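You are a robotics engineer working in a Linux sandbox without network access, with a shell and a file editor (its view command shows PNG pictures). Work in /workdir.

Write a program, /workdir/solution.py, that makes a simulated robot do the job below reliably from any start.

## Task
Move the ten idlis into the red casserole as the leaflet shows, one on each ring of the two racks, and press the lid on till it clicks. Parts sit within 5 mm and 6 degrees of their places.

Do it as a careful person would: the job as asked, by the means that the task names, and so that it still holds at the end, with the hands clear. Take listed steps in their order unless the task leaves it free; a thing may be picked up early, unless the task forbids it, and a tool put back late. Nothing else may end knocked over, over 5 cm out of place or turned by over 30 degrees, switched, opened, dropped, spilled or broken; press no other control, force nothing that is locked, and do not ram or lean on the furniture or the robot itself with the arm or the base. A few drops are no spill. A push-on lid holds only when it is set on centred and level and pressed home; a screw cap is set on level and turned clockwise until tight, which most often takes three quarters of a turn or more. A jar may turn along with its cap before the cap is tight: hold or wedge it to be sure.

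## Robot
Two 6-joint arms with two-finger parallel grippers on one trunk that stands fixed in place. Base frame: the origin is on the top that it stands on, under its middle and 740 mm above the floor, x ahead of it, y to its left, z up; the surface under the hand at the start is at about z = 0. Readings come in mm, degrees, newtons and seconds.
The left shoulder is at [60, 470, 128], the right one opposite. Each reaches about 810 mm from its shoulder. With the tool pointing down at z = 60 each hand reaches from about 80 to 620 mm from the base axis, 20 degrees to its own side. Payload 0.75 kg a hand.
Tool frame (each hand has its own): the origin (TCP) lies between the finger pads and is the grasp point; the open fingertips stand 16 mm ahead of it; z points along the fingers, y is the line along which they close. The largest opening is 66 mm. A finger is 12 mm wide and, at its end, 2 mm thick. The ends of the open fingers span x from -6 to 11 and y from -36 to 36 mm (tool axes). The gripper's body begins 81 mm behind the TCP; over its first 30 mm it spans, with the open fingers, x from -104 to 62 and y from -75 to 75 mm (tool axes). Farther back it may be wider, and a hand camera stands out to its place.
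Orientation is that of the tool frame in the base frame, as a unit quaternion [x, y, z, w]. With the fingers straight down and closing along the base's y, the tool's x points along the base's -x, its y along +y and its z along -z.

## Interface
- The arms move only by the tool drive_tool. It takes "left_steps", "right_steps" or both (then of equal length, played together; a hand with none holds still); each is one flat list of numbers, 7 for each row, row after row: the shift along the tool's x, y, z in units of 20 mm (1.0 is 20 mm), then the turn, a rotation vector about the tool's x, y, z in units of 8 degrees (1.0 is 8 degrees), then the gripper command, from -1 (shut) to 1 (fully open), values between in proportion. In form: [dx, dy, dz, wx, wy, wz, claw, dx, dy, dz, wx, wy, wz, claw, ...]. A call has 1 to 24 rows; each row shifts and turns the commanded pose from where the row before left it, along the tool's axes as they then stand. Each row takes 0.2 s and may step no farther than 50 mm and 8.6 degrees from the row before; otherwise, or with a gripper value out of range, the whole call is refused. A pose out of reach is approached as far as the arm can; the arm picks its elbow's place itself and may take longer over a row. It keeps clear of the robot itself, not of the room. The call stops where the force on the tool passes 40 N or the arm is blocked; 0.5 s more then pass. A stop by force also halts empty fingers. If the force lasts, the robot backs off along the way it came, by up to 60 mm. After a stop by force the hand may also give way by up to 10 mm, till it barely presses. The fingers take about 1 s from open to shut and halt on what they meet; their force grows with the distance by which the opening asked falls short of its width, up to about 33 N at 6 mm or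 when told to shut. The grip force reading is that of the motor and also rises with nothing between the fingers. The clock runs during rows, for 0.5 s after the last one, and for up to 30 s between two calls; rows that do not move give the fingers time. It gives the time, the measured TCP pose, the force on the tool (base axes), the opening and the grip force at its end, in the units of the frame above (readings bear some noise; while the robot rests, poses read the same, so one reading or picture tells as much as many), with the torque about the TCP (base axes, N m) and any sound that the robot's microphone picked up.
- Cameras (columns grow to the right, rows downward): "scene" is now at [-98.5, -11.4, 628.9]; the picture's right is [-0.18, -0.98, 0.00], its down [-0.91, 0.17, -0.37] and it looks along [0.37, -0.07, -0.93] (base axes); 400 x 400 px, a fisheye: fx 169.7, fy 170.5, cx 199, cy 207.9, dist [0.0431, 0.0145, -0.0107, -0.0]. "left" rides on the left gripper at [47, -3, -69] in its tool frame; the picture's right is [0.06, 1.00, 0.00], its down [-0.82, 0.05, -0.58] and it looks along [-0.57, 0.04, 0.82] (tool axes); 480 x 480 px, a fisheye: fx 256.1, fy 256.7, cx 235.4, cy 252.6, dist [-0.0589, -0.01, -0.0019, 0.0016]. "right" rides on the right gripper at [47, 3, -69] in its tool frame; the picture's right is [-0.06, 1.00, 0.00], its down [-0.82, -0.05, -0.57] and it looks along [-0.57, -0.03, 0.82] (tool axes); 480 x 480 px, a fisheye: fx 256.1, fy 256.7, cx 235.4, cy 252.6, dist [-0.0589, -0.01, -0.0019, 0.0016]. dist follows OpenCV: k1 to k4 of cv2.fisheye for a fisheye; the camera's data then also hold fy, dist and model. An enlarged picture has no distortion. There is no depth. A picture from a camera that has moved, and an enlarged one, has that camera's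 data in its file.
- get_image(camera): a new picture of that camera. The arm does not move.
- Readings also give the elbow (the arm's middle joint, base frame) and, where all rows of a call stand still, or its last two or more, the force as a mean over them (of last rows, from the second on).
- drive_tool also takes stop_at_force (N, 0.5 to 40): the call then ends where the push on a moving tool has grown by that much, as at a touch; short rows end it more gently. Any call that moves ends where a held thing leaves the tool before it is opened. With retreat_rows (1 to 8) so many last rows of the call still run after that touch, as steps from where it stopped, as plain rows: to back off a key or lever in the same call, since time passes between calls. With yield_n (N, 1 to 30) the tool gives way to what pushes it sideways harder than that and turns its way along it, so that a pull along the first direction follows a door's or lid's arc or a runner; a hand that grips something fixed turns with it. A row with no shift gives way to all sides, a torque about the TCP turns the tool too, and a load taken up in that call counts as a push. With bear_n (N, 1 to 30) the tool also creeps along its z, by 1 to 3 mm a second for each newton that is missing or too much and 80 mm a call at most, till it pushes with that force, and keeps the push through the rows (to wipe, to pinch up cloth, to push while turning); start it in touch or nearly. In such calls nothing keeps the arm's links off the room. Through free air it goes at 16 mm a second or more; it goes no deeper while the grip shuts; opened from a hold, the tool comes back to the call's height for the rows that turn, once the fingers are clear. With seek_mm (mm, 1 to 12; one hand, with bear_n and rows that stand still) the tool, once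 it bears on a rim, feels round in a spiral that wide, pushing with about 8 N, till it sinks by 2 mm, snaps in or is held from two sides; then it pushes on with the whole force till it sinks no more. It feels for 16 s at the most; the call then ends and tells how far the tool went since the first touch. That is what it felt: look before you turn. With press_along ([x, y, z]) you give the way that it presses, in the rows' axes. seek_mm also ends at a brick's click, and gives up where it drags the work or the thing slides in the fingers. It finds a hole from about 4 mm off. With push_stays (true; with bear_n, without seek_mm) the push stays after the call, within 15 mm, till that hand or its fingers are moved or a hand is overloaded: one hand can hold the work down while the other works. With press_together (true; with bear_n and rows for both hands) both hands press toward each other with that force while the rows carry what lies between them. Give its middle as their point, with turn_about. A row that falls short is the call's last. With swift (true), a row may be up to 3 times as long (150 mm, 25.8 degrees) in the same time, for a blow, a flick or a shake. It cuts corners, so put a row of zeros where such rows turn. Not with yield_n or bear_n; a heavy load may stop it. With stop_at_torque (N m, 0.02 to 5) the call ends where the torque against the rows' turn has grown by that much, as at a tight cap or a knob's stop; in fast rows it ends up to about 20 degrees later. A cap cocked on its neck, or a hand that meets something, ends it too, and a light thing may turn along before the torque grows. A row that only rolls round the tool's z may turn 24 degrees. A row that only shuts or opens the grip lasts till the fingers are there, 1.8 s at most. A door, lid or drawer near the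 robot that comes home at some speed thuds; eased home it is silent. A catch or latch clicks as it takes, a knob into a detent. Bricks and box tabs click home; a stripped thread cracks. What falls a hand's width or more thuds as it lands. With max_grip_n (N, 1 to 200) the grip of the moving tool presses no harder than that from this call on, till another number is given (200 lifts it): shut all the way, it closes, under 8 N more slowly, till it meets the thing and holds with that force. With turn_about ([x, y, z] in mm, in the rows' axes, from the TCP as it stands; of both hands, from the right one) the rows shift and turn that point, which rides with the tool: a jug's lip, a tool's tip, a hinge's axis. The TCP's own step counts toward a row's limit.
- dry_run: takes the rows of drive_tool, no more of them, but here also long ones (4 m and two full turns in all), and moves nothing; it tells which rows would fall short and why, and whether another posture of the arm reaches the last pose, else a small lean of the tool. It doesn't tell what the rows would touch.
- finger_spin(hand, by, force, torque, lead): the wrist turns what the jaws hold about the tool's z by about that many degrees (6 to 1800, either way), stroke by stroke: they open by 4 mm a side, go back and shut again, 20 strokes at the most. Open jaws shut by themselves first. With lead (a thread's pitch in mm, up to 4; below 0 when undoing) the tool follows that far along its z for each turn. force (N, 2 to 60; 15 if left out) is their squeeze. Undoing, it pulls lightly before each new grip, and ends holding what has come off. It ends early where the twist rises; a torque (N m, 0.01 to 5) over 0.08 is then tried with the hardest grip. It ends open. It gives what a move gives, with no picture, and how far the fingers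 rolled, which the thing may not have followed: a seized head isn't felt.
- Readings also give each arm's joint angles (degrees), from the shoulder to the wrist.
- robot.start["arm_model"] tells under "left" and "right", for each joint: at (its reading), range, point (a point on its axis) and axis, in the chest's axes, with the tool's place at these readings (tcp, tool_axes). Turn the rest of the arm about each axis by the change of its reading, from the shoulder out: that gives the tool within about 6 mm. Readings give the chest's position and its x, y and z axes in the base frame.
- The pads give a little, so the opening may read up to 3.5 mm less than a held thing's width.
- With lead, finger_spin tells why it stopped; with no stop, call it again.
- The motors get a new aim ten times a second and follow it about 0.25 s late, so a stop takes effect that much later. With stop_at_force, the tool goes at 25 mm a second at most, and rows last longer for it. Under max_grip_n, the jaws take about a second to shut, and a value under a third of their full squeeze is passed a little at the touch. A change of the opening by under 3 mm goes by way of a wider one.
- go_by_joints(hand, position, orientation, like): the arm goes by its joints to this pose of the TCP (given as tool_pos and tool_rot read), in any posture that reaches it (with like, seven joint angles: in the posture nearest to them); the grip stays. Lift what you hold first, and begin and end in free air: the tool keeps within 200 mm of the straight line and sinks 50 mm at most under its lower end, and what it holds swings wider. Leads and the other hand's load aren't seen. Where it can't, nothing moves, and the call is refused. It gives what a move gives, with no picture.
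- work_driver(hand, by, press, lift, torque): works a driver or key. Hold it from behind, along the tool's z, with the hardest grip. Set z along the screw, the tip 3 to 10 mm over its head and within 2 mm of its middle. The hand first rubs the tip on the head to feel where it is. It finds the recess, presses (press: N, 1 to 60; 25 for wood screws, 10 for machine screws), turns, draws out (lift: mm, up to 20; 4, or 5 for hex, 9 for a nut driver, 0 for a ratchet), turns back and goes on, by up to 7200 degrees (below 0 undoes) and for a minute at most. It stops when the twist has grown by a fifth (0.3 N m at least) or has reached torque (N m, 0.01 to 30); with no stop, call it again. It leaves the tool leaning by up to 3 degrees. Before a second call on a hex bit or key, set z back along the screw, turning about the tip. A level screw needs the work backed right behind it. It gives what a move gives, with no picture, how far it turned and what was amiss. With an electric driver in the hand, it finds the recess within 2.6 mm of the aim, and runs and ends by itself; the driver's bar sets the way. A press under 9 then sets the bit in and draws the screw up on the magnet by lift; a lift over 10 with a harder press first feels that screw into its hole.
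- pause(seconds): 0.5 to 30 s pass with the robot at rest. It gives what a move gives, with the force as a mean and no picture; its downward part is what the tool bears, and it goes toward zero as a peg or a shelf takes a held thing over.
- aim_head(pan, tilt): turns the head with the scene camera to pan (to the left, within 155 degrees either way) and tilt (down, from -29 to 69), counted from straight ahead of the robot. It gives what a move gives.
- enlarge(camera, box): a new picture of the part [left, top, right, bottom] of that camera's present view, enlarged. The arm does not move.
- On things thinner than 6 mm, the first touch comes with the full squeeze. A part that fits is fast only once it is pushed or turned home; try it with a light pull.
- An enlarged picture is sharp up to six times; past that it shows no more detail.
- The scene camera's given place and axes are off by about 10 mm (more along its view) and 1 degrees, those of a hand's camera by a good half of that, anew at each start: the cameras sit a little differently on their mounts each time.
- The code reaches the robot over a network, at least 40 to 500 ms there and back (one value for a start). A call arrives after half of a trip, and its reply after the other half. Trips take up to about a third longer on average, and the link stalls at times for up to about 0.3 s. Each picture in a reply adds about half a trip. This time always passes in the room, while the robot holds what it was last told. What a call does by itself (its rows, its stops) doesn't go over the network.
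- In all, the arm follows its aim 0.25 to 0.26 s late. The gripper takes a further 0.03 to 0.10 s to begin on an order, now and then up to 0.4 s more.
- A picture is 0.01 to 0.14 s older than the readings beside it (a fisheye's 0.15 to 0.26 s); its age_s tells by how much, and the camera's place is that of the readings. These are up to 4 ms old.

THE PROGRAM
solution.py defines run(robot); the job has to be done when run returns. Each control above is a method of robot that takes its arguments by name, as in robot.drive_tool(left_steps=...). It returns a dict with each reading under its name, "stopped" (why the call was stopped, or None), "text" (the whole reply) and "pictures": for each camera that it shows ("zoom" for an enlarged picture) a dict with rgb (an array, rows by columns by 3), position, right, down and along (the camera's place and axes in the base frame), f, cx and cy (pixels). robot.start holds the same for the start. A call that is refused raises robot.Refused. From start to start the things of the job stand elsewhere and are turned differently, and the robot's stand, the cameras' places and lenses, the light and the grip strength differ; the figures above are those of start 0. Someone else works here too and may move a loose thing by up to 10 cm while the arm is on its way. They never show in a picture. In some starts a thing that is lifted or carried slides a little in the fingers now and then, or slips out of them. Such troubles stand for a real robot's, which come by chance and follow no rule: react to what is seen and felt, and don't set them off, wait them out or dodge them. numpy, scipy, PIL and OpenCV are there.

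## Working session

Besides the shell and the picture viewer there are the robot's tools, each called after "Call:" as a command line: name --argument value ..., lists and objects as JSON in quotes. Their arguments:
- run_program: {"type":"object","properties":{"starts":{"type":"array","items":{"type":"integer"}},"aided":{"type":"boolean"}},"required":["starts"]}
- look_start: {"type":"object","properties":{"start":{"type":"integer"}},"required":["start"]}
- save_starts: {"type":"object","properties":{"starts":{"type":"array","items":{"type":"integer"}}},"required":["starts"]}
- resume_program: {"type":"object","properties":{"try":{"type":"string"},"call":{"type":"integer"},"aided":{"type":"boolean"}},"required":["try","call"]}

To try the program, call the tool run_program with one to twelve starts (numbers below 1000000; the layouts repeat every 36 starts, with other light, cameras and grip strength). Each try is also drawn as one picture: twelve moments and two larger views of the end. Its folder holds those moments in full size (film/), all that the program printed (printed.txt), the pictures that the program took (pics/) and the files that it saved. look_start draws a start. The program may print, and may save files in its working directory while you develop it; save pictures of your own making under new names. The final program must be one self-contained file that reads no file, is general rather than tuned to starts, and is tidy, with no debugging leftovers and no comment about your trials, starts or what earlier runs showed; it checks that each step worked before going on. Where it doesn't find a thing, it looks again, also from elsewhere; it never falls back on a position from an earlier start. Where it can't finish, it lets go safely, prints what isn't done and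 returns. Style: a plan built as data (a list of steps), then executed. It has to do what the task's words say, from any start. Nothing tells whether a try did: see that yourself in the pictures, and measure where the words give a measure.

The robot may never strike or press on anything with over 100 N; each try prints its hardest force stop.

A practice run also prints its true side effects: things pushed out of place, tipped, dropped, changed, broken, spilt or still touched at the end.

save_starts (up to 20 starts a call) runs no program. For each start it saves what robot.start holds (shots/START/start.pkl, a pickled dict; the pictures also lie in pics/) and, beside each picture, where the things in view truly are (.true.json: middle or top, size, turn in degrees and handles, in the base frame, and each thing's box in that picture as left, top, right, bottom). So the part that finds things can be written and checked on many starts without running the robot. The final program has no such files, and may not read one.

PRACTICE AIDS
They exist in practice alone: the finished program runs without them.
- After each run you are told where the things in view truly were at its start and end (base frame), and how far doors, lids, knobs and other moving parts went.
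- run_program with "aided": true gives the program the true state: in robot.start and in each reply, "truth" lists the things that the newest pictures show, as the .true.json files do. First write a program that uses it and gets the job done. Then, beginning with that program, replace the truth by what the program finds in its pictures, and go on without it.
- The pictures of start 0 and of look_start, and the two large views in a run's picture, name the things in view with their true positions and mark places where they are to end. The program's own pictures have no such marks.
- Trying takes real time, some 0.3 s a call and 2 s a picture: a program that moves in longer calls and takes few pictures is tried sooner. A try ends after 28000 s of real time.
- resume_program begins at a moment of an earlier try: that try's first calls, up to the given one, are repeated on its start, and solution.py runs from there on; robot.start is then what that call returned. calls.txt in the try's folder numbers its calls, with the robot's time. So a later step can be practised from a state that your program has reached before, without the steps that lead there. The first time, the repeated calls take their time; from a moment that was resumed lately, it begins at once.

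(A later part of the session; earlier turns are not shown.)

```bash
cd /workdir; cat src/world.py; cat src/geo.py src/kinds.py
```

```text
# ---------------------------------------------------------------- what is where

ON_RING = 3.2  # how far from a ring's middle an idli may be seen and still count as on it


class World:
    """The robot and all that it knows of the things on the table. A thing in a hand is not among them."""

    def __init__(self, robot):
        self.head = Head(robot)
        self.hands = [Hand(robot, side) for side in SHOULDER]
        self.things, self.leaflet = [], None
        self.low, self.high = np.array([130.0, -500.0]), np.array([700.0, 520.0])  # the table, as far as it is known
        self.casserole_in_head = None  # where the head camera last saw it
        self.calibrated = False

    def every(self, *kinds):
        return [thing for thing in self.things if thing.kind in kinds]

    def the(self, kind):
        if not self.every(kind):
            raise Trouble(f"the {kind.name} is not to be seen")
        return self.every(kind)[0]

    def inside(self, thing):
        """Whether a thing lies in or on the casserole."""
        return thing.kind is not CASSEROLE and any(apart(thing.pose, pot.pose) < 113 for pot in self.every(CASSEROLE))

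    def outside(self, *kinds):
        return [thing for thing in self.every(*kinds) if not self.inside(thing)]

    def racks_inside(self):
        return sorted(filter(self.inside, self.every(*RACKS)), key=lambda rack: rack.pose[2, 3])

    def seat(self, kind):
        return level(self.the(CASSEROLE).pose, self.the(CASSEROLE).pose[2, 3] + SEAT_HEIGHT[kind])

    def load_of(self, rack):
        """The idlis that lie on a rack, on its rings or not."""
        return [idli for idli in self.every(IDLI)
                if apart(idli.pose, rack.pose) < 100 and -5 < (idli.pose - rack.pose)[2, 3] < 36]

    def off_ring(self, idli, rack):
        x, y, z = (carry(rack.pose, RINGS) - idli.pose[:3, 3]).T
        return max(np.hypot(x, y).min(), abs(z).min() - 2)

    # ---- what the plan's steps are to bring about

    def is_calibrated(self):
        return self.calibrated

    def is_seated(self, kind):
        for thing in filter(self.inside, self.every(kind)):
            if kind in RACKS and self.bears(kind, 1):
                return True
            return (apart(thing.pose, self.seat(kind)) < 5 and abs(thing.pose - self.seat(kind))[2, 3] < 6
                    and tilt_of(thing.pose) < 3 and (kind is LID or abs(wrap(heading_of(thing.pose), 72)) < 5))
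        return False

    def bears(self, kind, count):
        return sum(self.off_ring(idli, rack) < ON_RING
                   for rack in self.every(kind) for idli in self.load_of(rack)) >= count

    def has_clicked(self):
        return any("snap" in sound or "click" in sound for hand in self.hands for sound in hand.sounds)

    # ---- taking in pictures

    def footing(self, thing):
        """The height at which a thing is likely to rest, and how far that is in doubt."""
        gap = min([apart(thing.pose, plate.pose) for plate in self.every(PLATE)], default=np.inf)
        if thing.kind is not IDLI or gap > 125:
            return 0.0, 0.4
        return (5.0, 1.0) if gap < 85 else (2.0, 3.0)

    def rested(self, view, thing):
        """A pose from a hand's view, drawn toward the thing's footing unless it clearly rests at another height."""
        height, doubt = self.footing(thing)
        off = thing.pose[2, 3] - height
        return slid(view, thing.kind, thing.pose, height + off * (1 if abs(off) > 5 or doubt > 2 else 0.25))

    def relocate(self, thing, pose):
        """Notes a thing's new pose; whatever lies in or on it goes along."""
        load = self.load_of(thing) if thing.kind in RACKS else []
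        if thing.kind is CASSEROLE:
            load = list(filter(self.inside, self.things))
        change = pose @ np.linalg.inv(thing.pose)
        for moved in (thing, *load):
            moved.pose = change @ moved.pose

    def is_mirage(self, thing):
        """Whether what looks like an idli is a knob, a rack's ring or a picture on the leaflet."""
        if thing.kind is not IDLI:
            return False
        x, y, _ = carry(np.linalg.inv(self.leaflet), thing.pose[:3, 3]) if self.leaflet is not None else (0, np.inf, 0)
        return (x > -LEAFLET_DEPTH / 2 and abs(y) < LEAFLET_WIDTH / 2
                or any(apart(thing.pose, other.pose) < other.kind.radius for other in self.outside(LID, *RACKS)))

    def survey(self, view):
        """Takes the things outside the casserole from the head's view. Those that it cannot see are remembered."""
        leaflet = find_leaflet(view)
        self.leaflet = self.leaflet if leaflet is None else leaflet
        for kind, total in COUNTS.items():
            known = self.outside(kind)
            held = [hand for hand in self.hands if hand.held and hand.held.kind is kind]
            count = max(total - len(held) - len(self.every(kind)) + len(known), 0)
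            fits = find_things(view, kind, TABLE, TABLE_HALF, count + 2, LEVEL if self.calibrated else ROUGH)
            found = [Thing(kind, stood(view, kind, fit.pose, self.footing(Thing(kind, fit.pose))[0])) for fit in fits]
            found = [thing for thing in found if not self.inside(thing) and not self.is_mirage(thing)]
            if kind is CASSEROLE and found:
                self.casserole_in_head = found[0].pose
                for thing in known:
                    self.relocate(thing, found[0].pose)
            unseen = [old for old in known if all(apart(old.pose, thing.pose) > kind.radius for thing in found)]
            self.things = [thing for thing in self.things if thing not in known] + (found + unseen)[:count]
        places = [thing.pose[:2, 3] for thing in self.things]
        self.low[1], self.high = np.min([self.low, *places], axis=0)[1], np.max([self.high, *places], axis=0)
        LOG("survey", dict(Counter(thing.name for thing in self.things)), len(found), len(unseen))

    def note(self, found, trusted=()):
        """Gives the known things for those that a view shows. A trusted one keeps its pose unless it shows far off."""
        seen = []
        for thing in found:
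            known = [old for old in self.every(thing.kind) if old not in seen
                     and (COUNTS[old.kind] == 1 or np.linalg.norm((old.pose - thing.pose)[:3, 3]) < old.kind.radius + 4)]
            if not known:
                self.things.append(thing)
            elif known[0] not in trusted or apart(known[0].pose, thing.pose) > 6:
                self.relocate(known[0], thing.pose)
            seen.append(known[0] if known else thing)
        return seen

    def take_in(self, view, kind, around, half):
        """Notes the things of a kind that a hand's view shows near a place, and gives them."""
        found = []
        for fit in find_things(view, kind, around, half, min(COUNTS[kind], 6), UPRIGHT):
            thing = Thing(kind, self.rested(view, Thing(kind, fit.pose)))
            LOG("   saw", kind.name, round(fit.shown, 2), round(fit.matched, 2), fit.pose[:3, 3], OFF(self.head.robot, kind, thing.pose))
            doubtful = self.is_mirage(thing) or self.inside(thing) or fit.shown < 0.8 and apart(thing.pose, around) > 30
            if kind is not IDLI or not doubtful:
                found.append(thing)
        return self.note(found)

    def locate(self, view, thing):
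        """Corrects a thing's pose by a hand's view of its place. If it is not there, it is forgotten."""
        if thing.kind in RACKS:
            fit = fit_rack(view, thing.pose, ASKEW, reach=30)
            pose = fit.pose if len(bare_rings(fit)) > 2 else seek_rack(view, thing.kind, thing.pose)
            LOG("   rack", round(fit.shown * fit.matched * 150), bare_rings(fit), fit.pose[:3, 3], tilt_of(fit.pose), OFF(self.head.robot, thing.kind, fit.pose))
            if pose is not None:
                return self.relocate(thing, pose)
        elif thing.kind is IDLI and self.inside(thing):
            if thing in self.look_over_rack(view, thing):
                return
            raise Trouble("the idli is not to be seen at its place on the rack")
        elif thing in self.take_in(view, thing.kind, thing.pose, 110):
            return
        if thing.kind is not CASSEROLE:
            self.things.remove(thing)
        raise Trouble(f"the {thing.name} is not where it was")

    def look_into(self, view):
        """Notes the casserole's place, and the lid or else the top rack and its idlis, from a view from above."""
        if not self.outside(LID) and self.take_in(view, LID, self.seat(LID), 110):
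            return
        self.things = [thing for thing in self.things if thing.kind is not LID or not self.inside(thing)]
        self.locate(view, self.the(CASSEROLE))
        for kind in RACKS:
            pose = None if self.every(kind) else seek_rack(view, kind, self.the(CASSEROLE).pose)
            if pose is not None:
                self.things.append(Thing(kind, pose))
        if self.racks_inside() and self.is_seated(self.racks_inside()[-1].kind):
            self.look_over_rack(view)

    def follow_rack(self, view, rack, reaches=(0,)):
        """Corrects a seated rack's pose by its holes, and gives the numbers of its bare rings."""
        prior = level(rack.pose, self.seat(rack.kind)[2, 3])
        fit = max((fit_rack(view, prior, SEATED, reach) for reach in reaches), key=lambda fit: fit.matched)
        LOG("   ring", round(fit.shown * fit.matched * 150), bare_rings(fit), change_between(rack.pose, fit.pose), OFF(self.head.robot, rack.kind, fit.pose))
        if bare_rings(fit):
            self.relocate(rack, fit.pose)
        return bare_rings(fit)

    def look_over_rack(self, view, nearest=None):
        """Notes the idlis on the top rack and gives those in view. Only one right below the hand shows exactly."""
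        rack = self.racks_inside()[-1]
        bare = self.follow_rack(view, rack, (0,) if nearest else (0, 6))
        face, covered = raised(rack.pose, RACK_THICKNESS), frame(np.delete(carry(rack.pose, RINGS), bare, axis=0))
        found = [Thing(IDLI, fit.pose) for fit in find_things(view, IDLI, face, 90, 6, FLAT, faint_fit, covered)]
        if not nearest and not bare and len(found) == len(RINGS):
            self.relocate(rack, centred_on(rack.pose, found))
        LOG("   found", np.array([self.off_ring(idli, rack) for idli in found]))
        seen = self.note(found, [idli for idli in self.load_of(rack) if idli is not nearest])
        for idli in self.load_of(rack):
            hidden = any(apart(idli.pose, ring) < 10 for ring in covered)
            if idli not in seen and (not hidden or any(apart(idli.pose, other.pose) < 45 for other in seen)):
                self.things.remove(idli)
        LOG("tier", rack.name, bare, len(seen), np.array([self.off_ring(idli, rack) for idli in self.load_of(rack)]))
        return seen

    def casserole_moved(self):
        """Whether the head camera shows the casserole at another place than it last did."""
        before, view = self.casserole_in_head, self.head.look_at(raised(self.casserole_in_head, 60))
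        fit = fit_outline(view, CASSEROLE, before, SEATED * [1, 1, 0.2, 0.2, 0.2, 1], reach=4)
        LOG("   glance", round(fit.matched, 2), apart(fit.pose, before))
        if fit.matched > 0.35 and apart(fit.pose, before) < 3:
            return False
        return any(apart(stood(view, CASSEROLE, fit.pose, 0), before) > 6
                   for fit in find_things(view, CASSEROLE, before, 130, 1, LEVEL))

    # ---- calibration

    def sightings(self, view, things, doubt, turned):
        """The marks of those things that are near a camera, each sought within doubt of its place."""
        found, by_hand = [], view.camera is not self.head
        for thing in things:
            if by_hand and apart(thing.pose, view.pose) > (200 if doubt > 30 else 330):
                continue
            if by_hand and thing.kind in RACKS:
                fit = fit_rack(view, thing.pose, ROUGH * [2, 2, 2, 4, 4, 1], reach=doubt)
                if fit.shown * fit.matched > 0.4:
                    if thing not in turned:
                        turned.add(thing)
                        thing.pose = frame(thing.pose[:3, 3], turn("z", heading_of(fit.pose)))
                    fifths = round((heading_of(fit.pose) - heading_of(thing.pose)) / 72)
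                    found.append((view, thing, fit.marks._replace(points=fit.marks.points @ turn("z", 72 * fifths).T)))
            else:
                found += [(view, thing, fit.marks)
                          for fit in find_things(view, thing.kind, thing.pose, doubt, 1, ROUGH * [1, 1, 2, 2, 2, 1])]
        return found

    def calibrate(self, overview, views):
        """Works out how the arms' readings and the cameras are off, from views of things that have not moved."""
        before = [copy.copy(thing) for thing in self.things]
        self.things = []
        self.survey(overview)
        steady = [thing for thing in self.every(IDLI, CASSEROLE, LID, *RACKS)
                  if any(old.kind is thing.kind and apart(old.pose, thing.pose) < 4 for old in before)]
        for hand in self.hands:
            own = [view for view in views if view.camera is hand]
            if len(own) < 3:
                raise Trouble(f"the {hand.side} hand has too few things to look at")
            hand.mount = find_mount(hand, own)
        turned = set()
        for doubt in (48, 20, 10):
            for view in views:
                view.camera.place_view(view)
            sightings = [seen for view in (*views, overview) for seen in self.sightings(view, steady, doubt, turned)]
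            adjust([self.head, *self.hands], sightings, self.footing)
        for hand in self.hands:
            misses = [np.median(abs(marks.misses(view, thing.pose)))
                      for view, thing, marks in sightings if view.camera is hand]
            LOG("calib", hand.side, len(steady), len(misses), np.median(misses), np.max(misses), hand.errors)
            if len(misses) < 4 or np.median(misses) > 1.0:
                raise Trouble(f"the {hand.side} camera's pictures do not agree")
        overview.pose = self.head.true_camera(overview.reported, self.head.errors)
        self.things, self.calibrated = [], True
        self.survey(overview)
import copy
import itertools
from collections import Counter
from dataclasses import dataclass
from typing import Callable, NamedTuple

import cv2
import numpy as np
from scipy import ndimage, spatial
from scipy.spatial.transform import Rotation


class Trouble(Exception):
    """A step did not work out; the message says what was seen or felt."""


# ---------------------------------------------------------------- geometry

def turn(axis, degrees):
    angle = np.radians(degrees)
    i = "xyz".index(axis)
    j, k = (i + 1) % 3, (i + 2) % 3
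    axes = np.zeros(np.shape(angle) + (3, 3))
    axes[..., i, i] = 1
    axes[..., j, j] = axes[..., k, k] = np.cos(angle)
    axes[..., k, j], axes[..., j, k] = np.sin(angle), -np.sin(angle)
    return axes


def frame(place=(0, 0, 0), axes=np.eye(3)):
    pose = np.zeros(np.broadcast_shapes(np.shape(place)[:-1], np.shape(axes)[:-2]) + (4, 4))
    pose[..., :3, :3], pose[..., :3, 3], pose[..., 3, 3] = axes, place, 1
    return pose


def carry(pose, points):
    return np.asarray(points, float) @ pose[:3, :3].T + pose[:3, 3]


def nudged(pose, change):
    """The pose shifted by change[:3] (mm) and turned about its origin by change[3:] (degrees)."""
    spin = cv2.Rodrigues(np.radians(np.asarray(change[3:], float)))[0]
    return frame(pose[:3, 3] + change[:3], spin @ pose[:3, :3])


def raised(pose, height):
    return frame([0, 0, height]) @ pose


def change_between(old, new):
    spin = Rotation.from_matrix(new[..., :3, :3] @ np.swapaxes(old[..., :3, :3], -1, -2))
    return np.concatenate([new[..., :3, 3] - old[..., :3, 3], spin.as_rotvec(degrees=True)], axis=-1)


def tilt_of(pose):
    return np.degrees(np.arccos(min(abs(pose[2, 2]), 1)))


def heading_of(pose):
    return np.degrees(np.arctan2(-pose[0, 1], pose[1, 1]))


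def level(pose, height):
    """The pose set upright at a height."""
    return frame([*pose[:2, 3], height], turn("z", heading_of(pose)))


def apart(first, second):
    """The level distance between two poses."""
    return np.hypot(*(first[:2, 3] - second[:2, 3]))


def circle(radius, z=0.0, count=120):
    angle = np.arange(count) * 2 * np.pi / count
    return np.c_[radius * np.cos(angle), radius * np.sin(angle), np.full(count, float(z))]


def unit(vectors):
    return vectors / (np.linalg.norm(vectors, axis=-1, keepdims=True) + 1e-12)


def wrap(degrees, period=360):
    return (degrees + period / 2) % period - period / 2


def trust(misses, noise):
    """Weights for a least-squares fit that pays little heed to outliers."""
    return 1 / (noise**2 + misses**2 / 4)


# ---------------------------------------------------------------- the arms' build

SHOULDER = {"left": np.array([60.0, 470.0, 128.0]), "right": np.array([60.0, -470.0, 128.0])}
UPPER_ARM, UPPER_ARM_SLANT, FOREARM, HAND_LENGTH = 305.9, 11.3, 300.0, 199.7


def tool_axes(yaw, pitch=0.0):
    """Fingers down, then leaning by pitch away from the hand camera, then turned by yaw."""
    return turn("z", yaw) @ turn("y", 180 - pitch)


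def bearing(side, place):
    x, y = place[:2] - SHOULDER[side][:2]
    return np.degrees(np.arctan2(y, x))


def joints_for(side, pose):
    """Swing, lift, elbow, roll, bend and spin for a tool pose, or for a stack of them."""
    wrist = pose[..., :3, 3] - HAND_LENGTH * pose[..., :3, 2] - SHOULDER[side]
    span = np.clip(np.linalg.norm(wrist, axis=-1), 10, UPPER_ARM + FOREARM - 1e-3)
    swing = np.degrees(np.arctan2(wrist[..., 1], wrist[..., 0]))
    lean = np.degrees(np.arctan2(np.hypot(wrist[..., 0], wrist[..., 1]), wrist[..., 2]))
    upper = lean - np.degrees(np.arccos((UPPER_ARM**2 + span**2 - FOREARM**2) / (2 * UPPER_ARM * span)))
    fore = lean + np.degrees(np.arccos((FOREARM**2 + span**2 - UPPER_ARM**2) / (2 * FOREARM * span)))
    rest = turn("y", -fore) @ turn("z", -swing) @ pose[..., :3, :3]
    roll = np.degrees(np.arctan2(rest[..., 1, 2], rest[..., 0, 2]))
    bend = np.degrees(np.arccos(np.clip(rest[..., 2, 2], -1, 1)))
    spin = np.degrees(np.arctan2(rest[..., 2, 1], -rest[..., 2, 0]))
    lift = upper - UPPER_ARM_SLANT
    return np.stack([swing, lift, fore - lift, roll, bend, spin], axis=-1)


def pose_for(side, joints):
    swing, lift, elbow, roll, bend, spin = np.moveaxis(joints, -1, 0)
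    upper = turn("z", swing) @ turn("y", lift + UPPER_ARM_SLANT)
    fore = turn("z", swing) @ turn("y", lift + elbow)
    axes = fore @ turn("z", roll) @ turn("y", bend) @ turn("z", spin)
    return frame(SHOULDER[side] + UPPER_ARM * upper[..., 2] + FOREARM * fore[..., 2] + HAND_LENGTH * axes[..., 2], axes)


def sweep(side, start, end, step=35.0):
    """Poses from start to end that circle the shoulder and keep the tool's lean while it turns."""
    def polar(pose):
        swing, yaw = bearing(side, pose[:3, 3]), heading_of(pose)
        lean = Rotation.from_matrix(tool_axes(yaw).T @ pose[:3, :3]).as_rotvec()
        return np.r_[np.hypot(*(pose[:2, 3] - SHOULDER[side][:2])), swing, pose[2, 3], wrap(yaw - swing), lean]

    def between(count):
        radius, swing, z, yaw, *lean = np.linspace(polar(start), polar(end), count + 1).T
        level = SHOULDER[side][:2] + radius[:, None] * turn("z", swing)[:, :2, 0]
        return frame(np.c_[level, z], tool_axes(swing + yaw) @ Rotation.from_rotvec(np.transpose(lean)).as_matrix())

    sketch = between(8)
    changes = change_between(sketch[:-1], sketch[1:])
    rows = max(np.linalg.norm(changes[:, :3], axis=1).max() / step, np.linalg.norm(changes[:, 3:], axis=1).max() / 7)
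    return between(max(1, int(np.ceil(8 * rows))))[1:]


def finger_points(opening):
    """Points on the edges of the two fingers, in the tool frame; one set for each finger."""
    tip = np.array([[x, y, 16] for x in (-1, 4, 9) for y in (0, 2)], float)
    root = np.array([[x, y, -38] for x in (-26, 3, 31) for y in (0, 28)], float)
    rising = [tip + (root - tip) * part for part in (0, 0.07, 0.15, 0.25, 0.37, 0.5, 0.66, 0.83, 1)]
    finger = np.vstack(rising + [root - [0, 0, back] for back in (11, 22, 33)]) + [0, opening / 2, 0]
    return finger, finger * [1, -1, 1]


# ---------------------------------------------------------------- the things of the job

BRIGHT, RED, PALE = (0.7, 0.3, 0.0), (1.0, -1.0, 0.0), (-1.0, 1.0, 0.0)


@dataclass(eq=False)
class Kind:
    """A round thing. Its frame lies in the middle of its foot; lengths are in mm."""
    name: str
    profile: list      # (radius, height) of the edges that form its outline; the widest comes first
    tint: tuple        # the mix of red, green and blue that falls across that outline
    solids: list       # (inner radius, outer radius, bottom, top) of the rings that it fills
    grasp_height: float = 0.0
    grasp_width: float = 0.0
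    grip_force: float = 0.0

    def __post_init__(self):
        self.radius = max(solid[1] for solid in self.solids)
        self.outline = np.vstack([circle(radius, z, 96) for radius, z in self.profile])
        self.hull = np.vstack([circle(outer, z, 8 + int(outer / 3)) for _, outer, *ends in self.solids for z in ends])
        self.grasp_point = np.array([0, 0, self.grasp_height])


@dataclass(eq=False)
class Thing:
    kind: Kind
    pose: np.ndarray

    @property
    def name(self):
        return self.kind.name


IDLI_PROFILE = [(27.1 * np.cos(angle), 12 + 12.5 * np.sin(angle))
                for angle in np.radians([0, -12, 12, -25, 25, -40, 40, -55, 55, -70, 70])]
IDLI = Kind("idli", IDLI_PROFILE, BRIGHT, [(0, 26.5, 6, 18), (0, 18, 0, 24)], 12, 52, 10)
SMALL_RACK = Kind("small rack", [(100.8, 3.7)], BRIGHT, [(0, 100.5, 0, 0), (0, 9, 0, 31)], 18, 16, 200)
LARGE_RACK = Kind("large rack", [(109.7, 3.5)], BRIGHT, [(0, 109.5, 0, 0), (0, 9, 0, 31)], 18, 16, 200)
LID = Kind("lid", [(121.3, 12), (121.3, 14)], RED, [(0, 122, 10, 16), (0, 112, 0, 20), (0, 60, 0, 28), (0, 21, 0, 54)],
           46, 40, 200)
CASSEROLE = Kind("casserole", [(112.6, 86)], PALE, [(113, 122, 0, 90), (104, 122, 0, 48), (0, 122, 0, 2)])
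PLATE = Kind("steamer plate", [(96, 5)], BRIGHT, [(0, 97, 0, 9.5), (0, 10, 0, 34)])
RACKS = (SMALL_RACK, LARGE_RACK)
COUNTS = {CASSEROLE: 1, LID: 1, SMALL_RACK: 1, LARGE_RACK: 1, PLATE: 2, IDLI: 10}

RACK_THICKNESS = 4.7
RINGS = circle(63.0, RACK_THICKNESS, 5)
RING_HOLES = np.vstack([circle(7, count=5), circle(15, count=10), circle(23, count=15)])
HOLES = (RINGS[:, None] + RING_HOLES).reshape(-1, 3)
SEAT_HEIGHT = {SMALL_RACK: 10.0, LARGE_RACK: 46.0, LID: 82.0}
```

```bash
cd /workdir; cat src/view.py src/sight.py
```

```text
# ---------------------------------------------------------------- pictures

class View:
    """A picture with its lens and the camera's pose (right, down, along) in the base frame."""

    def __init__(self, picture, camera=None):
        rgb = np.asarray(picture["rgb"], np.float32)
        self.rgb = rgb * np.float32(200 / max(np.percentile(rgb[..., 0], 98), 120))
        self.clear = np.ones(rgb.shape[:2], np.float32)
        axes = np.array([picture["right"], picture["down"], picture["along"]], float).T
        self.camera, self.reported = camera, frame(picture["position"], Rotation.from_matrix(axes).as_matrix())
        self.pose = camera.true_camera(self.reported, camera.errors) if camera else self.reported
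        self.focal = np.array([picture["f"], picture.get("fy", picture["f"])])
        self.middle = np.array([picture["cx"], picture["cy"]])
        self.lens = np.asarray(picture["dist"], float) if "dist" in picture else None

    @property
    def eye(self):
        return self.pose[:3, 3]

    def project(self, points):
        local = (np.asarray(points, float) - self.eye) @ self.pose[:3, :3]
        if self.lens is None:
            return local[..., :2] / np.maximum(local[..., 2:], 1e-3) * self.focal + self.middle
        aside = np.hypot(local[..., 0], local[..., 1]) + 1e-9
        angle = np.minimum(np.arctan2(aside, local[..., 2]), 1.5)
        square, (k1, k2, k3, k4) = angle**2, self.lens
        bent = angle * (1 + square * (k1 + square * (k2 + square * (k3 + square * k4))))
        return local[..., :2] * (bent / aside)[..., None] * self.focal + self.middle

    def layer(self, tint):
        return self.rgb @ np.float32(tint)

    def read(self, layer, pixels):
        grid = np.float32(pixels if pixels.ndim == 3 else pixels[None]).clip(-9, 9999)
        values = cv2.remap(layer, grid, None, cv2.INTER_LINEAR)
        return values if pixels.ndim == 3 else values[0]

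    def shows(self, pixels):
        return self.read(self.clear, pixels) > 0.99

    def hide(self, points):
        """Marks the part of the picture that a convex body with these points covers."""
        cv2.fillConvexPoly(self.clear, cv2.convexHull(self.project(points).round().astype(np.int32)), 0)

    def flat_pixels(self, pose, half, step):
        """Where a square grid in the pose's xy plane lies in the picture (rows along y), and its scale."""
        scale = np.arange(-half, half + step / 2, step)
        x, y = np.meshgrid(scale, scale)
        return self.project(carry(pose, np.dstack([x, y, np.zeros_like(x)]))), scale


class Marks(NamedTuple):
    """Points of a thing, the pixels where they show, and the direction in which each was measured."""
    points: np.ndarray
    pixels: np.ndarray
    across: np.ndarray

    def misses(self, view, pose):
        return ((view.project(carry(pose, self.points)) - self.pixels) * self.across).sum(axis=1)

    def slopes(self, view, pose):
        """How the misses change as the pose is nudged."""
        points = carry(pose, self.points)
        shifted = view.project(points + 0.1 * np.eye(3)[:, None]) - view.project(points)
        slope = (shifted * self.across).sum(axis=2).T / 0.1
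        return np.c_[slope, np.radians(np.cross(points - pose[:3, 3], slope))]


class Fit(NamedTuple):
    """A pose found in a picture; shown and matched are the shares in view and, of that, in agreement."""
    pose: np.ndarray
    marks: Marks
    shown: float
    matched: float


def solve_pose(view, pose, marks, prior, slack, noise):
    """The pose that agrees best with the marks, held near the prior within slack (mm and degrees)."""
    slopes, stiffness = marks.slopes(view, pose), 1 / np.square(slack)
    first, before, change = marks.misses(view, pose), change_between(prior, pose), np.zeros(6)
    for softness in (4, 2, 1, 1, 1, 1):
        weighted = slopes.T * trust(first + slopes @ change, softness * noise)
        change = -np.linalg.solve(weighted @ slopes + np.diag(stiffness), weighted @ first + stiffness * before)
    return nudged(pose, change)


def find_edges(view, layer, pixels, across, reach):
    """Along each direction, the steepest fall of the layer within reach: its offset and its steepness."""
    step = 0.25
    offsets = np.arange(-reach - 2, reach + 2 + step / 2, step)
    lines = pixels[:, None] + offsets[:, None] * across[:, None]
    fall = -ndimage.gaussian_filter1d(view.read(layer, lines), 0.7 / step, axis=1, order=1) / step
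    peak = (fall >= np.roll(fall, 1, 1)) & (fall > np.roll(fall, -1, 1)) & (abs(offsets) <= reach)
    fall = fall * peak * view.shows(lines)
    best = (np.sqrt(np.maximum(fall, 0)) * (1 - 0.5 * (offsets / reach)**2)).argmax(axis=1)
    return offsets[best], fall[np.arange(len(best)), best]


def fit_outline(view, kind, prior, slack, reach=6.0):
    """Follows the outline of a thing from a pose that is right within about reach."""
    layer, across, pose = view.layer(kind.tint), circle(1, count=72)[:, :2], prior
    slack = np.r_[slack[:5], 0.1]
    scale = view.focal[0] / np.linalg.norm(prior[:3, 3] - view.eye)
    for width in np.maximum(scale * reach * np.array([1, 0.6, 0.3, 0, 0]), 2.0):
        outline = view.project(carry(pose, kind.outline))
        farthest = (outline @ across.T).argmax(axis=0)
        pixels = outline[farthest]
        offset, fall = find_edges(view, layer, pixels, across, width)
        shown = view.shows(pixels + 2 * across) & view.shows(pixels - 2 * across)
        good = shown & (fall > 2.5)
        marks = Marks(kind.outline[farthest][good], (pixels + offset[:, None] * across)[good], across[good])
        if good.sum() < 12:
            return Fit(prior, marks, shown.mean(), 0.0)
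        pose = solve_pose(view, pose, marks, prior, slack, max(0.6, width / 4))
    close = abs(marks.misses(view, pose)) < max(0.8, 0.6 * scale)
    return Fit(pose, marks, shown.mean(), close.sum() / shown.sum())


def find_round(view, kind, around, half, count):
    """Up to count poses near another, in its plane, where the picture shows a ring like this kind's outline."""
    radius, height = kind.profile[0]
    step = max(1.0, half / 250, radius / 60)
    pixels, scale = view.flat_pixels(around @ frame([0, 0, height]), half + radius + 10, step)
    flat = cv2.GaussianBlur(view.read(view.layer(kind.tint), pixels), (0, 0), 1.2)
    shown = cv2.erode(view.shows(pixels).astype(np.float32), np.ones((5, 5)))
    slope = np.dstack([cv2.Sobel(flat, cv2.CV_32F, *order) / 8 for order in ((1, 0), (0, 1))])
    steep = np.linalg.norm(slope, axis=2)
    slope *= (shown / (cv2.dilate(steep, np.ones((3, 3))) + 3))[..., None]
    side = int(1.2 * radius / step) + 2
    spokes = np.dstack(np.mgrid[-side:side + 1, -side:side + 1][::-1]) * step
    length = np.linalg.norm(spokes, axis=2)
    score = 0
    for grown in (0.95, 1.0, 1.05, 1.1):
        band = np.exp(-((length - grown * radius) / step)**2 / 4)
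        kernel = (-unit(spokes) * (band / band.sum())[..., None]).astype(np.float32)
        score = np.maximum(score, sum(cv2.filter2D(slope[..., i], -1, kernel[..., i]) for i in range(2)))
    score[np.hypot(*np.meshgrid(scale, scale)) > half] = 0
    size = int(radius / step) | 1
    row, column = np.nonzero((score == cv2.dilate(score, np.ones((size, size)))) & (score > 0.12))
    best = np.argsort(-score[row, column])[:count]
    return [around @ frame([scale[column[i]], scale[row[i]], 0]) for i in best]


def colours_on(view, pose, points):
    pixels = view.project(carry(pose, points))
    return view.read(view.rgb, pixels)[view.shows(pixels)]


def redness(colours):
    return (colours[:, 0] - colours[:, 1]) / (colours[:, 0] + colours[:, 1] + 16)


# ---------------------------------------------------------------- racks

def find_holes(view, pose, half):
    """Small dark spots in the pose's plane, as points of that plane."""
    step = 0.5
    pixels, scale = view.flat_pixels(pose, half, step)
    grey = np.log(view.read(view.rgb.mean(axis=2), pixels) + 8)
    fine = cv2.GaussianBlur(grey, (0, 0), 0.7 / step)
    around = cv2.morphologyEx(fine, cv2.MORPH_CLOSE, cv2.getStructuringElement(cv2.MORPH_ELLIPSE, (11, 11)))
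    bend = cv2.GaussianBlur(grey, (0, 0), 1.1 / step)
    xx, yy, xy = (cv2.Sobel(bend, cv2.CV_32F, *order) for order in ((2, 0), (0, 2), (1, 1)))
    spot = (xx + yy) / 2 - np.hypot((xx - yy) / 2, xy)
    peaks = (spot == cv2.dilate(spot, np.ones((9, 9)))) & (spot > 0.012) & (around - fine > 0.08) & (around > 3.6)
    peaks[[0, -1]] = peaks[:, [0, -1]] = False
    row, column = np.nonzero(peaks)

    def between(before, after):
        return (after - before) / (2 * (2 * spot[row, column] - before - after) + 1e-9)

    x = scale[column] + step * between(spot[row, column - 1], spot[row, column + 1])
    y = scale[row] + step * between(spot[row - 1, column], spot[row + 1, column])
    return np.c_[x, y, np.zeros_like(x)]


def guess_holes(holes, half, reach):
    """Lays the pattern of five rings over the spots; gives its shift and where each of its holes should be."""
    size = 2 * int(half) + 1
    votes = np.histogram2d(holes[:, 1], holes[:, 0], size, [[-size / 2, size / 2]] * 2)[0].astype(np.float32)
    radius = np.hypot(*np.mgrid[-28:29, -28:29])
    bands = [sum(np.exp(-(radius - r * grow)**2 / 2) for r in (7, 15, 23)) for grow in (0.94, 1.0, 1.06)]
    ring = np.max([cv2.filter2D(votes, -1, (band - 0.45 * (radius < 28)).astype(np.float32)) for band in bands], 0)
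    near = cv2.dilate(np.maximum(ring, 0)**2, np.ones((9, 9)))
    allowed = np.hypot(*(np.mgrid[:size, :size] - size // 2)) <= reach
    best = (-1,)
    for yaw in range(-36, 36, 3):
        middles = RINGS @ turn("z", yaw).T
        total = sum(np.roll(near, (-round(y), -round(x)), (0, 1)) for x, y, _ in middles)
        total = cv2.GaussianBlur(total, (0, 0), 2.5) * allowed
        row, column = np.unravel_index(total.argmax(), total.shape)
        best = max(best, (total[row, column], yaw, column, row))
    _, yaw, column, row = best
    middles = RINGS @ turn("z", yaw).T + [column, row, -RACK_THICKNESS]
    for middle in middles:
        left, top = np.clip(np.round(middle[:2]).astype(int) - 7, 0, size - 15)
        patch = ring[top:top + 15, left:left + 15]
        if patch.max() > 4:
            middle[:2] = np.add([left, top], np.unravel_index(patch.argmax(), patch.shape)[::-1])
    guess = (middles[:, None] + RING_HOLES @ turn("z", yaw).T).reshape(-1, 3) - [size // 2, size // 2, 0]
    return frame([column - size // 2, row - size // 2, 0], turn("z", yaw)), guess


def shift_holes(tree):
    """Slides the pattern a little to where most of its holes have a spot; gives the same as guess_holes."""
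    shifts = np.mgrid[-7:7.1:1.0, -7:7.1:1.0, 0:1].reshape(3, -1).T
    guesses = HOLES * [1, 1, 0] + shifts[:, None]
    best = np.exp(-tree.query(guesses, distance_upper_bound=3)[0]**2 / 2).sum(axis=1).argmax()
    return frame(shifts[best]), guesses[best]


def fit_rack(view, prior, slack, reach=0):
    """A rack's pose from its holes. With reach it is sought that far around and at any turn; else followed."""
    half, face = 100 + reach, prior @ frame([0, 0, RACK_THICKNESS])
    spots = find_holes(view, face, half)
    if len(spots) < 6:
        return Fit(prior, None, 0.0, 0.0)
    tree, pixels = spatial.cKDTree(spots), view.project(carry(face, spots))
    shift, guess = guess_holes(spots, half, reach) if reach else shift_holes(tree)
    pose = anchor = prior @ shift
    for gate, noise in ((3.5, 1.5), (2.5, 0.7), (1.5, 0.4), (1.2, 0.4)):
        distance, nearest = tree.query(guess)
        hit = distance < gate
        if hit.sum() < 6:
            return Fit(prior, None, 0.0, 0.0)
        marks = Marks(np.repeat(HOLES[hit], 2, 0), np.repeat(pixels[nearest[hit]], 2, 0),
                      np.tile(np.eye(2), (hit.sum(), 1)))
        pose = solve_pose(view, pose, marks, anchor, slack, noise)
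        rays = (carry(pose, HOLES) - view.eye) @ face[:3, :3]
        eye = (view.eye - face[:3, 3]) @ face[:3, :3]
        guess = eye - rays * eye[2] / rays[:, 2:]
    shown = view.shows(view.project(carry(pose, HOLES)))
    return Fit(pose, marks, shown.mean(), (hit & shown).sum() / max(shown.sum(), 1))


def bare_rings(fit):
    """The numbers of the rings whose holes a rack's fit has found."""
    points = fit.marks.points[::2] if fit.marks else np.zeros((0, 3))
    return [number for number, ring in enumerate(RINGS) if (np.linalg.norm(points - ring, axis=1) < 30).sum() >= 14]


def follow(view, kind, prior, slack):
    """The pose of a thing that should be within a few mm of the prior, or None if the picture shows otherwise."""
    if kind in RACKS:
        fit = max((fit_rack(view, prior, slack, reach) for reach in (0, 10)), key=lambda fit: fit.matched)
        LOG("   follow", kind.name, round(fit.shown, 2), round(fit.matched, 2), bare_rings(fit), change_between(prior, fit.pose))
        return fit.pose if bare_rings(fit) and fit.matched > 0.5 else None
    fit = fit_outline(view, kind, prior, slack)
    LOG("   follow", kind.name, round(fit.shown, 2), round(fit.matched, 2), change_between(prior, fit.pose))
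    return fit.pose if fit.matched > (0.4 if kind is IDLI else 0.6) else None


# ---------------------------------------------------------------- finding things

LEAFLET_WIDTH, LEAFLET_DEPTH, LEAFLET_HEIGHT = 420.0, 193.0, 265.0
TABLE, TABLE_HALF = frame([400, -130, 0]), 820.0
ROUGH = np.array([15, 15, 8, 1.5, 1.5, 20])
LEVEL = np.array([15, 15, 2, 0.3, 0.3, 20])
FLAT = np.array([15, 15, 0.3, 0.3, 0.3, 20])
UPRIGHT = np.array([15, 15, 8, 0.3, 0.3, 20])
SEATED = np.array([4, 4, 2, 0.4, 0.4, 3])
ASKEW = np.array([15, 15, 15, 10, 10, 20])


class Head:
    """The scene camera. It gives one sharp view of the table, stitched from enlarged parts."""
    PARTS = ([195, 110, 355, 270], [60, 120, 205, 265], [140, 180, 260, 300], [140, 110, 260, 230])
    error_spread = np.array([10, 10, 12, 1, 1, 1])

    def __init__(self, robot):
        self.robot, self.errors, self.whole = robot, np.zeros(6), None

    def aim(self):
        self.robot.aim_head(pan=0, tilt=55)
        self.whole = View(self.robot.get_image(camera="scene")["pictures"]["scene"])

    def true_camera(self, reported, errors):
        return nudged(reported, errors)

    def look_at(self, pose):
        x, y = self.whole.project(pose[:3, 3]).round().astype(int).tolist()
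        return View(self.robot.enlarge(camera="scene", box=[x - 70, y - 70, x + 70, y + 70])["pictures"]["zoom"], self)

    def look(self):
        focal, size, middle = 480.0, (1400, 800), np.array([620.0, 400.0])
        rgb, filled = np.zeros(size[::-1] + (3,), np.float32), np.zeros(size[::-1], bool)
        for box in self.PARTS:
            part = self.robot.enlarge(camera="scene", box=box)["pictures"]["zoom"]
            grow = focal / part["f"]
            warp = np.c_[grow * np.eye(2), middle - grow * np.array([part["cx"], part["cy"]])]
            piece = cv2.warpAffine(np.float32(part["rgb"]), warp, size, flags=cv2.INTER_CUBIC,
                                   borderMode=cv2.BORDER_REPLICATE)
            covered = cv2.warpAffine(np.ones(np.shape(part["rgb"])[:2], np.float32), warp, size) > 0.99
            if (covered & filled).any():
                piece *= rgb[covered & filled].mean(axis=0) / piece[covered & filled].mean(axis=0)
            rgb[covered], filled = piece[covered], filled | covered
        view = View(dict(part, rgb=rgb, f=focal, cx=middle[0], cy=middle[1]), self)
        view.clear = np.float32(filled)
        return view


def knob_kind(view, pose):
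    """Tells the racks, by their red or black knobs, from the steamer plates with their grey posts."""
    knob = colours_on(view, pose, np.vstack([circle(radius, z, 12) for radius in (2, 6) for z in (10, 18, 26)]))
    face = colours_on(view, pose, circle(40, 3, 24))
    if not len(knob) or not len(face):
        return None
    if np.percentile(redness(knob), 75) > 0.25:
        return LARGE_RACK
    return SMALL_RACK if np.percentile(knob.mean(axis=1), 25) < 0.42 * np.median(face) else PLATE


def looks_like(view, kind, pose):
    """Whether the colours within a fitted outline suit the kind."""
    if kind in (*RACKS, PLATE):
        return knob_kind(view, pose) is kind
    inside = colours_on(view, pose, circle(0.6 * kind.radius, kind.profile[0][1], 36))
    if len(inside) < 6:
        return False
    if kind is IDLI:
        return np.median(inside) > 60 and np.median(redness(inside)) < 0.12
    return (np.median(redness(inside)) > 0.2) == (kind is LID)


def clear_fit(view, kind, guess, slack):
    """A fit that leaves no doubt, or None. An idli may lean on something."""
    fit = fit_outline(view, kind, guess, slack, reach=4 + kind.radius / 12)
    if kind is IDLI and 0.4 < fit.matched < 0.8:
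        leaning = fit_outline(view, kind, guess, ASKEW)
        fit = leaning if leaning.matched > 0.87 else fit
    return fit if fit.matched > (0.75 if kind is IDLI else 0.5) else None


def faint_fit(view, kind, guess, slack):
    """The same for an idli on a rack: its outline is faint, and a bare ring differs only by its dark holes."""
    fit = fit_outline(view, kind, guess, slack)
    pixels, scale = view.flat_pixels(raised(fit.pose, 16), 19, 1.0)
    dents = cv2.morphologyEx(np.log(view.read(view.layer(kind.tint), pixels) + 8), cv2.MORPH_BLACKHAT, np.ones((5, 5)))
    dents = dents[(np.hypot(*np.meshgrid(scale, scale)) < 19) & view.shows(pixels)]
    return fit if fit.matched > 0.38 and len(dents) > 300 and np.percentile(dents, 98) < 0.07 else None


def find_things(view, kind, around, half, count, slack, fit_with=clear_fit, hints=()):
    """Fits of up to count things of a kind within half of a pose, the clearest first."""
    fits = [fit_with(view, kind, guess, slack) for guess in (*find_round(view, kind, around, half, count + 5), *hints)
            if kind is IDLI or looks_like(view, kind, guess)]
    fits = [fit for fit in fits if fit and fit.shown > 0.45 and looks_like(view, kind, fit.pose)]
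    distinct = []
    for fit in sorted(fits, key=lambda fit: -fit.matched * np.sqrt(fit.shown)):
        if all(apart(fit.pose, other.pose) > kind.radius for other in distinct):
            distinct.append(fit)
    return distinct[:count]


def seek_rack(view, kind, around):
    """The pose of a rack that may lie askew and raised near a place on the table, or None."""
    guesses = [nudged(level(around, height), np.r_[0, 0, 0, lean])
               for height in (10, 35, 60, 85) for lean in (np.zeros(3), *circle(18, count=6))]
    fit = max((fit_rack(view, guess, ASKEW, reach=70) for guess in guesses), key=lambda fit: fit.shown * fit.matched)
    for _ in range(2):
        fit = fit_rack(view, fit.pose, ASKEW)
    return fit.pose if len(bare_rings(fit)) > 1 and knob_kind(view, fit.pose) is kind else None


def centred_on(rack, idlis):
    """The pose of a rack with no bare ring, shifted a little and turned so that its rings lie under its five idlis."""
    places = carry(np.linalg.inv(rack), [idli.pose[:3, 3] for idli in idlis])
    middle = np.clip(places.mean(axis=0), -2.5, 2.5) * [1, 1, 0]
    ways = unit(places[:, :2] - middle[:2]) @ [1, 1j]
    LOG("   pentagon", middle, np.angle((ways**5).sum(), deg=True) / 5)
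    return rack @ frame(middle, turn("z", np.angle((ways**5).sum(), deg=True) / 5))


def slid(view, kind, pose, height):
    """A pose slid along the camera's line of sight to a height."""
    sight = carry(pose, [0, 0, kind.profile[0][1]]) - view.eye
    return frame(sight * (height - pose[2, 3]) / sight[2]) @ pose


def stood(view, kind, pose, height):
    return level(slid(view, kind, pose, height), height)


def find_leaflet(view):
    """The pose of the standing leaflet, from where its light front meets the dark table."""
    half, layer = LEAFLET_WIDTH / 2, np.log(cv2.GaussianBlur(view.layer(BRIGHT), (0, 0), 1.0) + 8)
    along, up = np.linspace(-half + 15, half - 15, 24), np.linspace(10, 70, 6)
    edges = np.array([(y, 0) for y in along] + [(y, z) for y in (-half, half) for z in up])
    inward = np.array([(0, 1)] * len(along) + [(y, 0) for y in (1, -1) for _ in up])

    def front(points):
        y, z = points.T
        return np.c_[(z / LEAFLET_HEIGHT - 1) * LEAFLET_DEPTH / 2, y, z]

    places = np.dstack(np.meshgrid(np.arange(500, 760, 5), np.arange(-380, 120, 5), [0])).reshape(-1, 1, 3)
    best = (0.0, None)
    for yaw in range(-12, 13, 2):
        inner, outer = (view.read(layer, view.project(places + front(edges + 5 * way * inward) @ turn("z", yaw).T))
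                        for way in (1, -1))
        score = np.clip(inner - outer, 0, 0.6).mean(axis=1)
        if score.max() > best[0]:
            best = (score.max(), frame(places[score.argmax(), 0], turn("z", yaw)))
    return best[1] if best[0] > 0.25 else None
```

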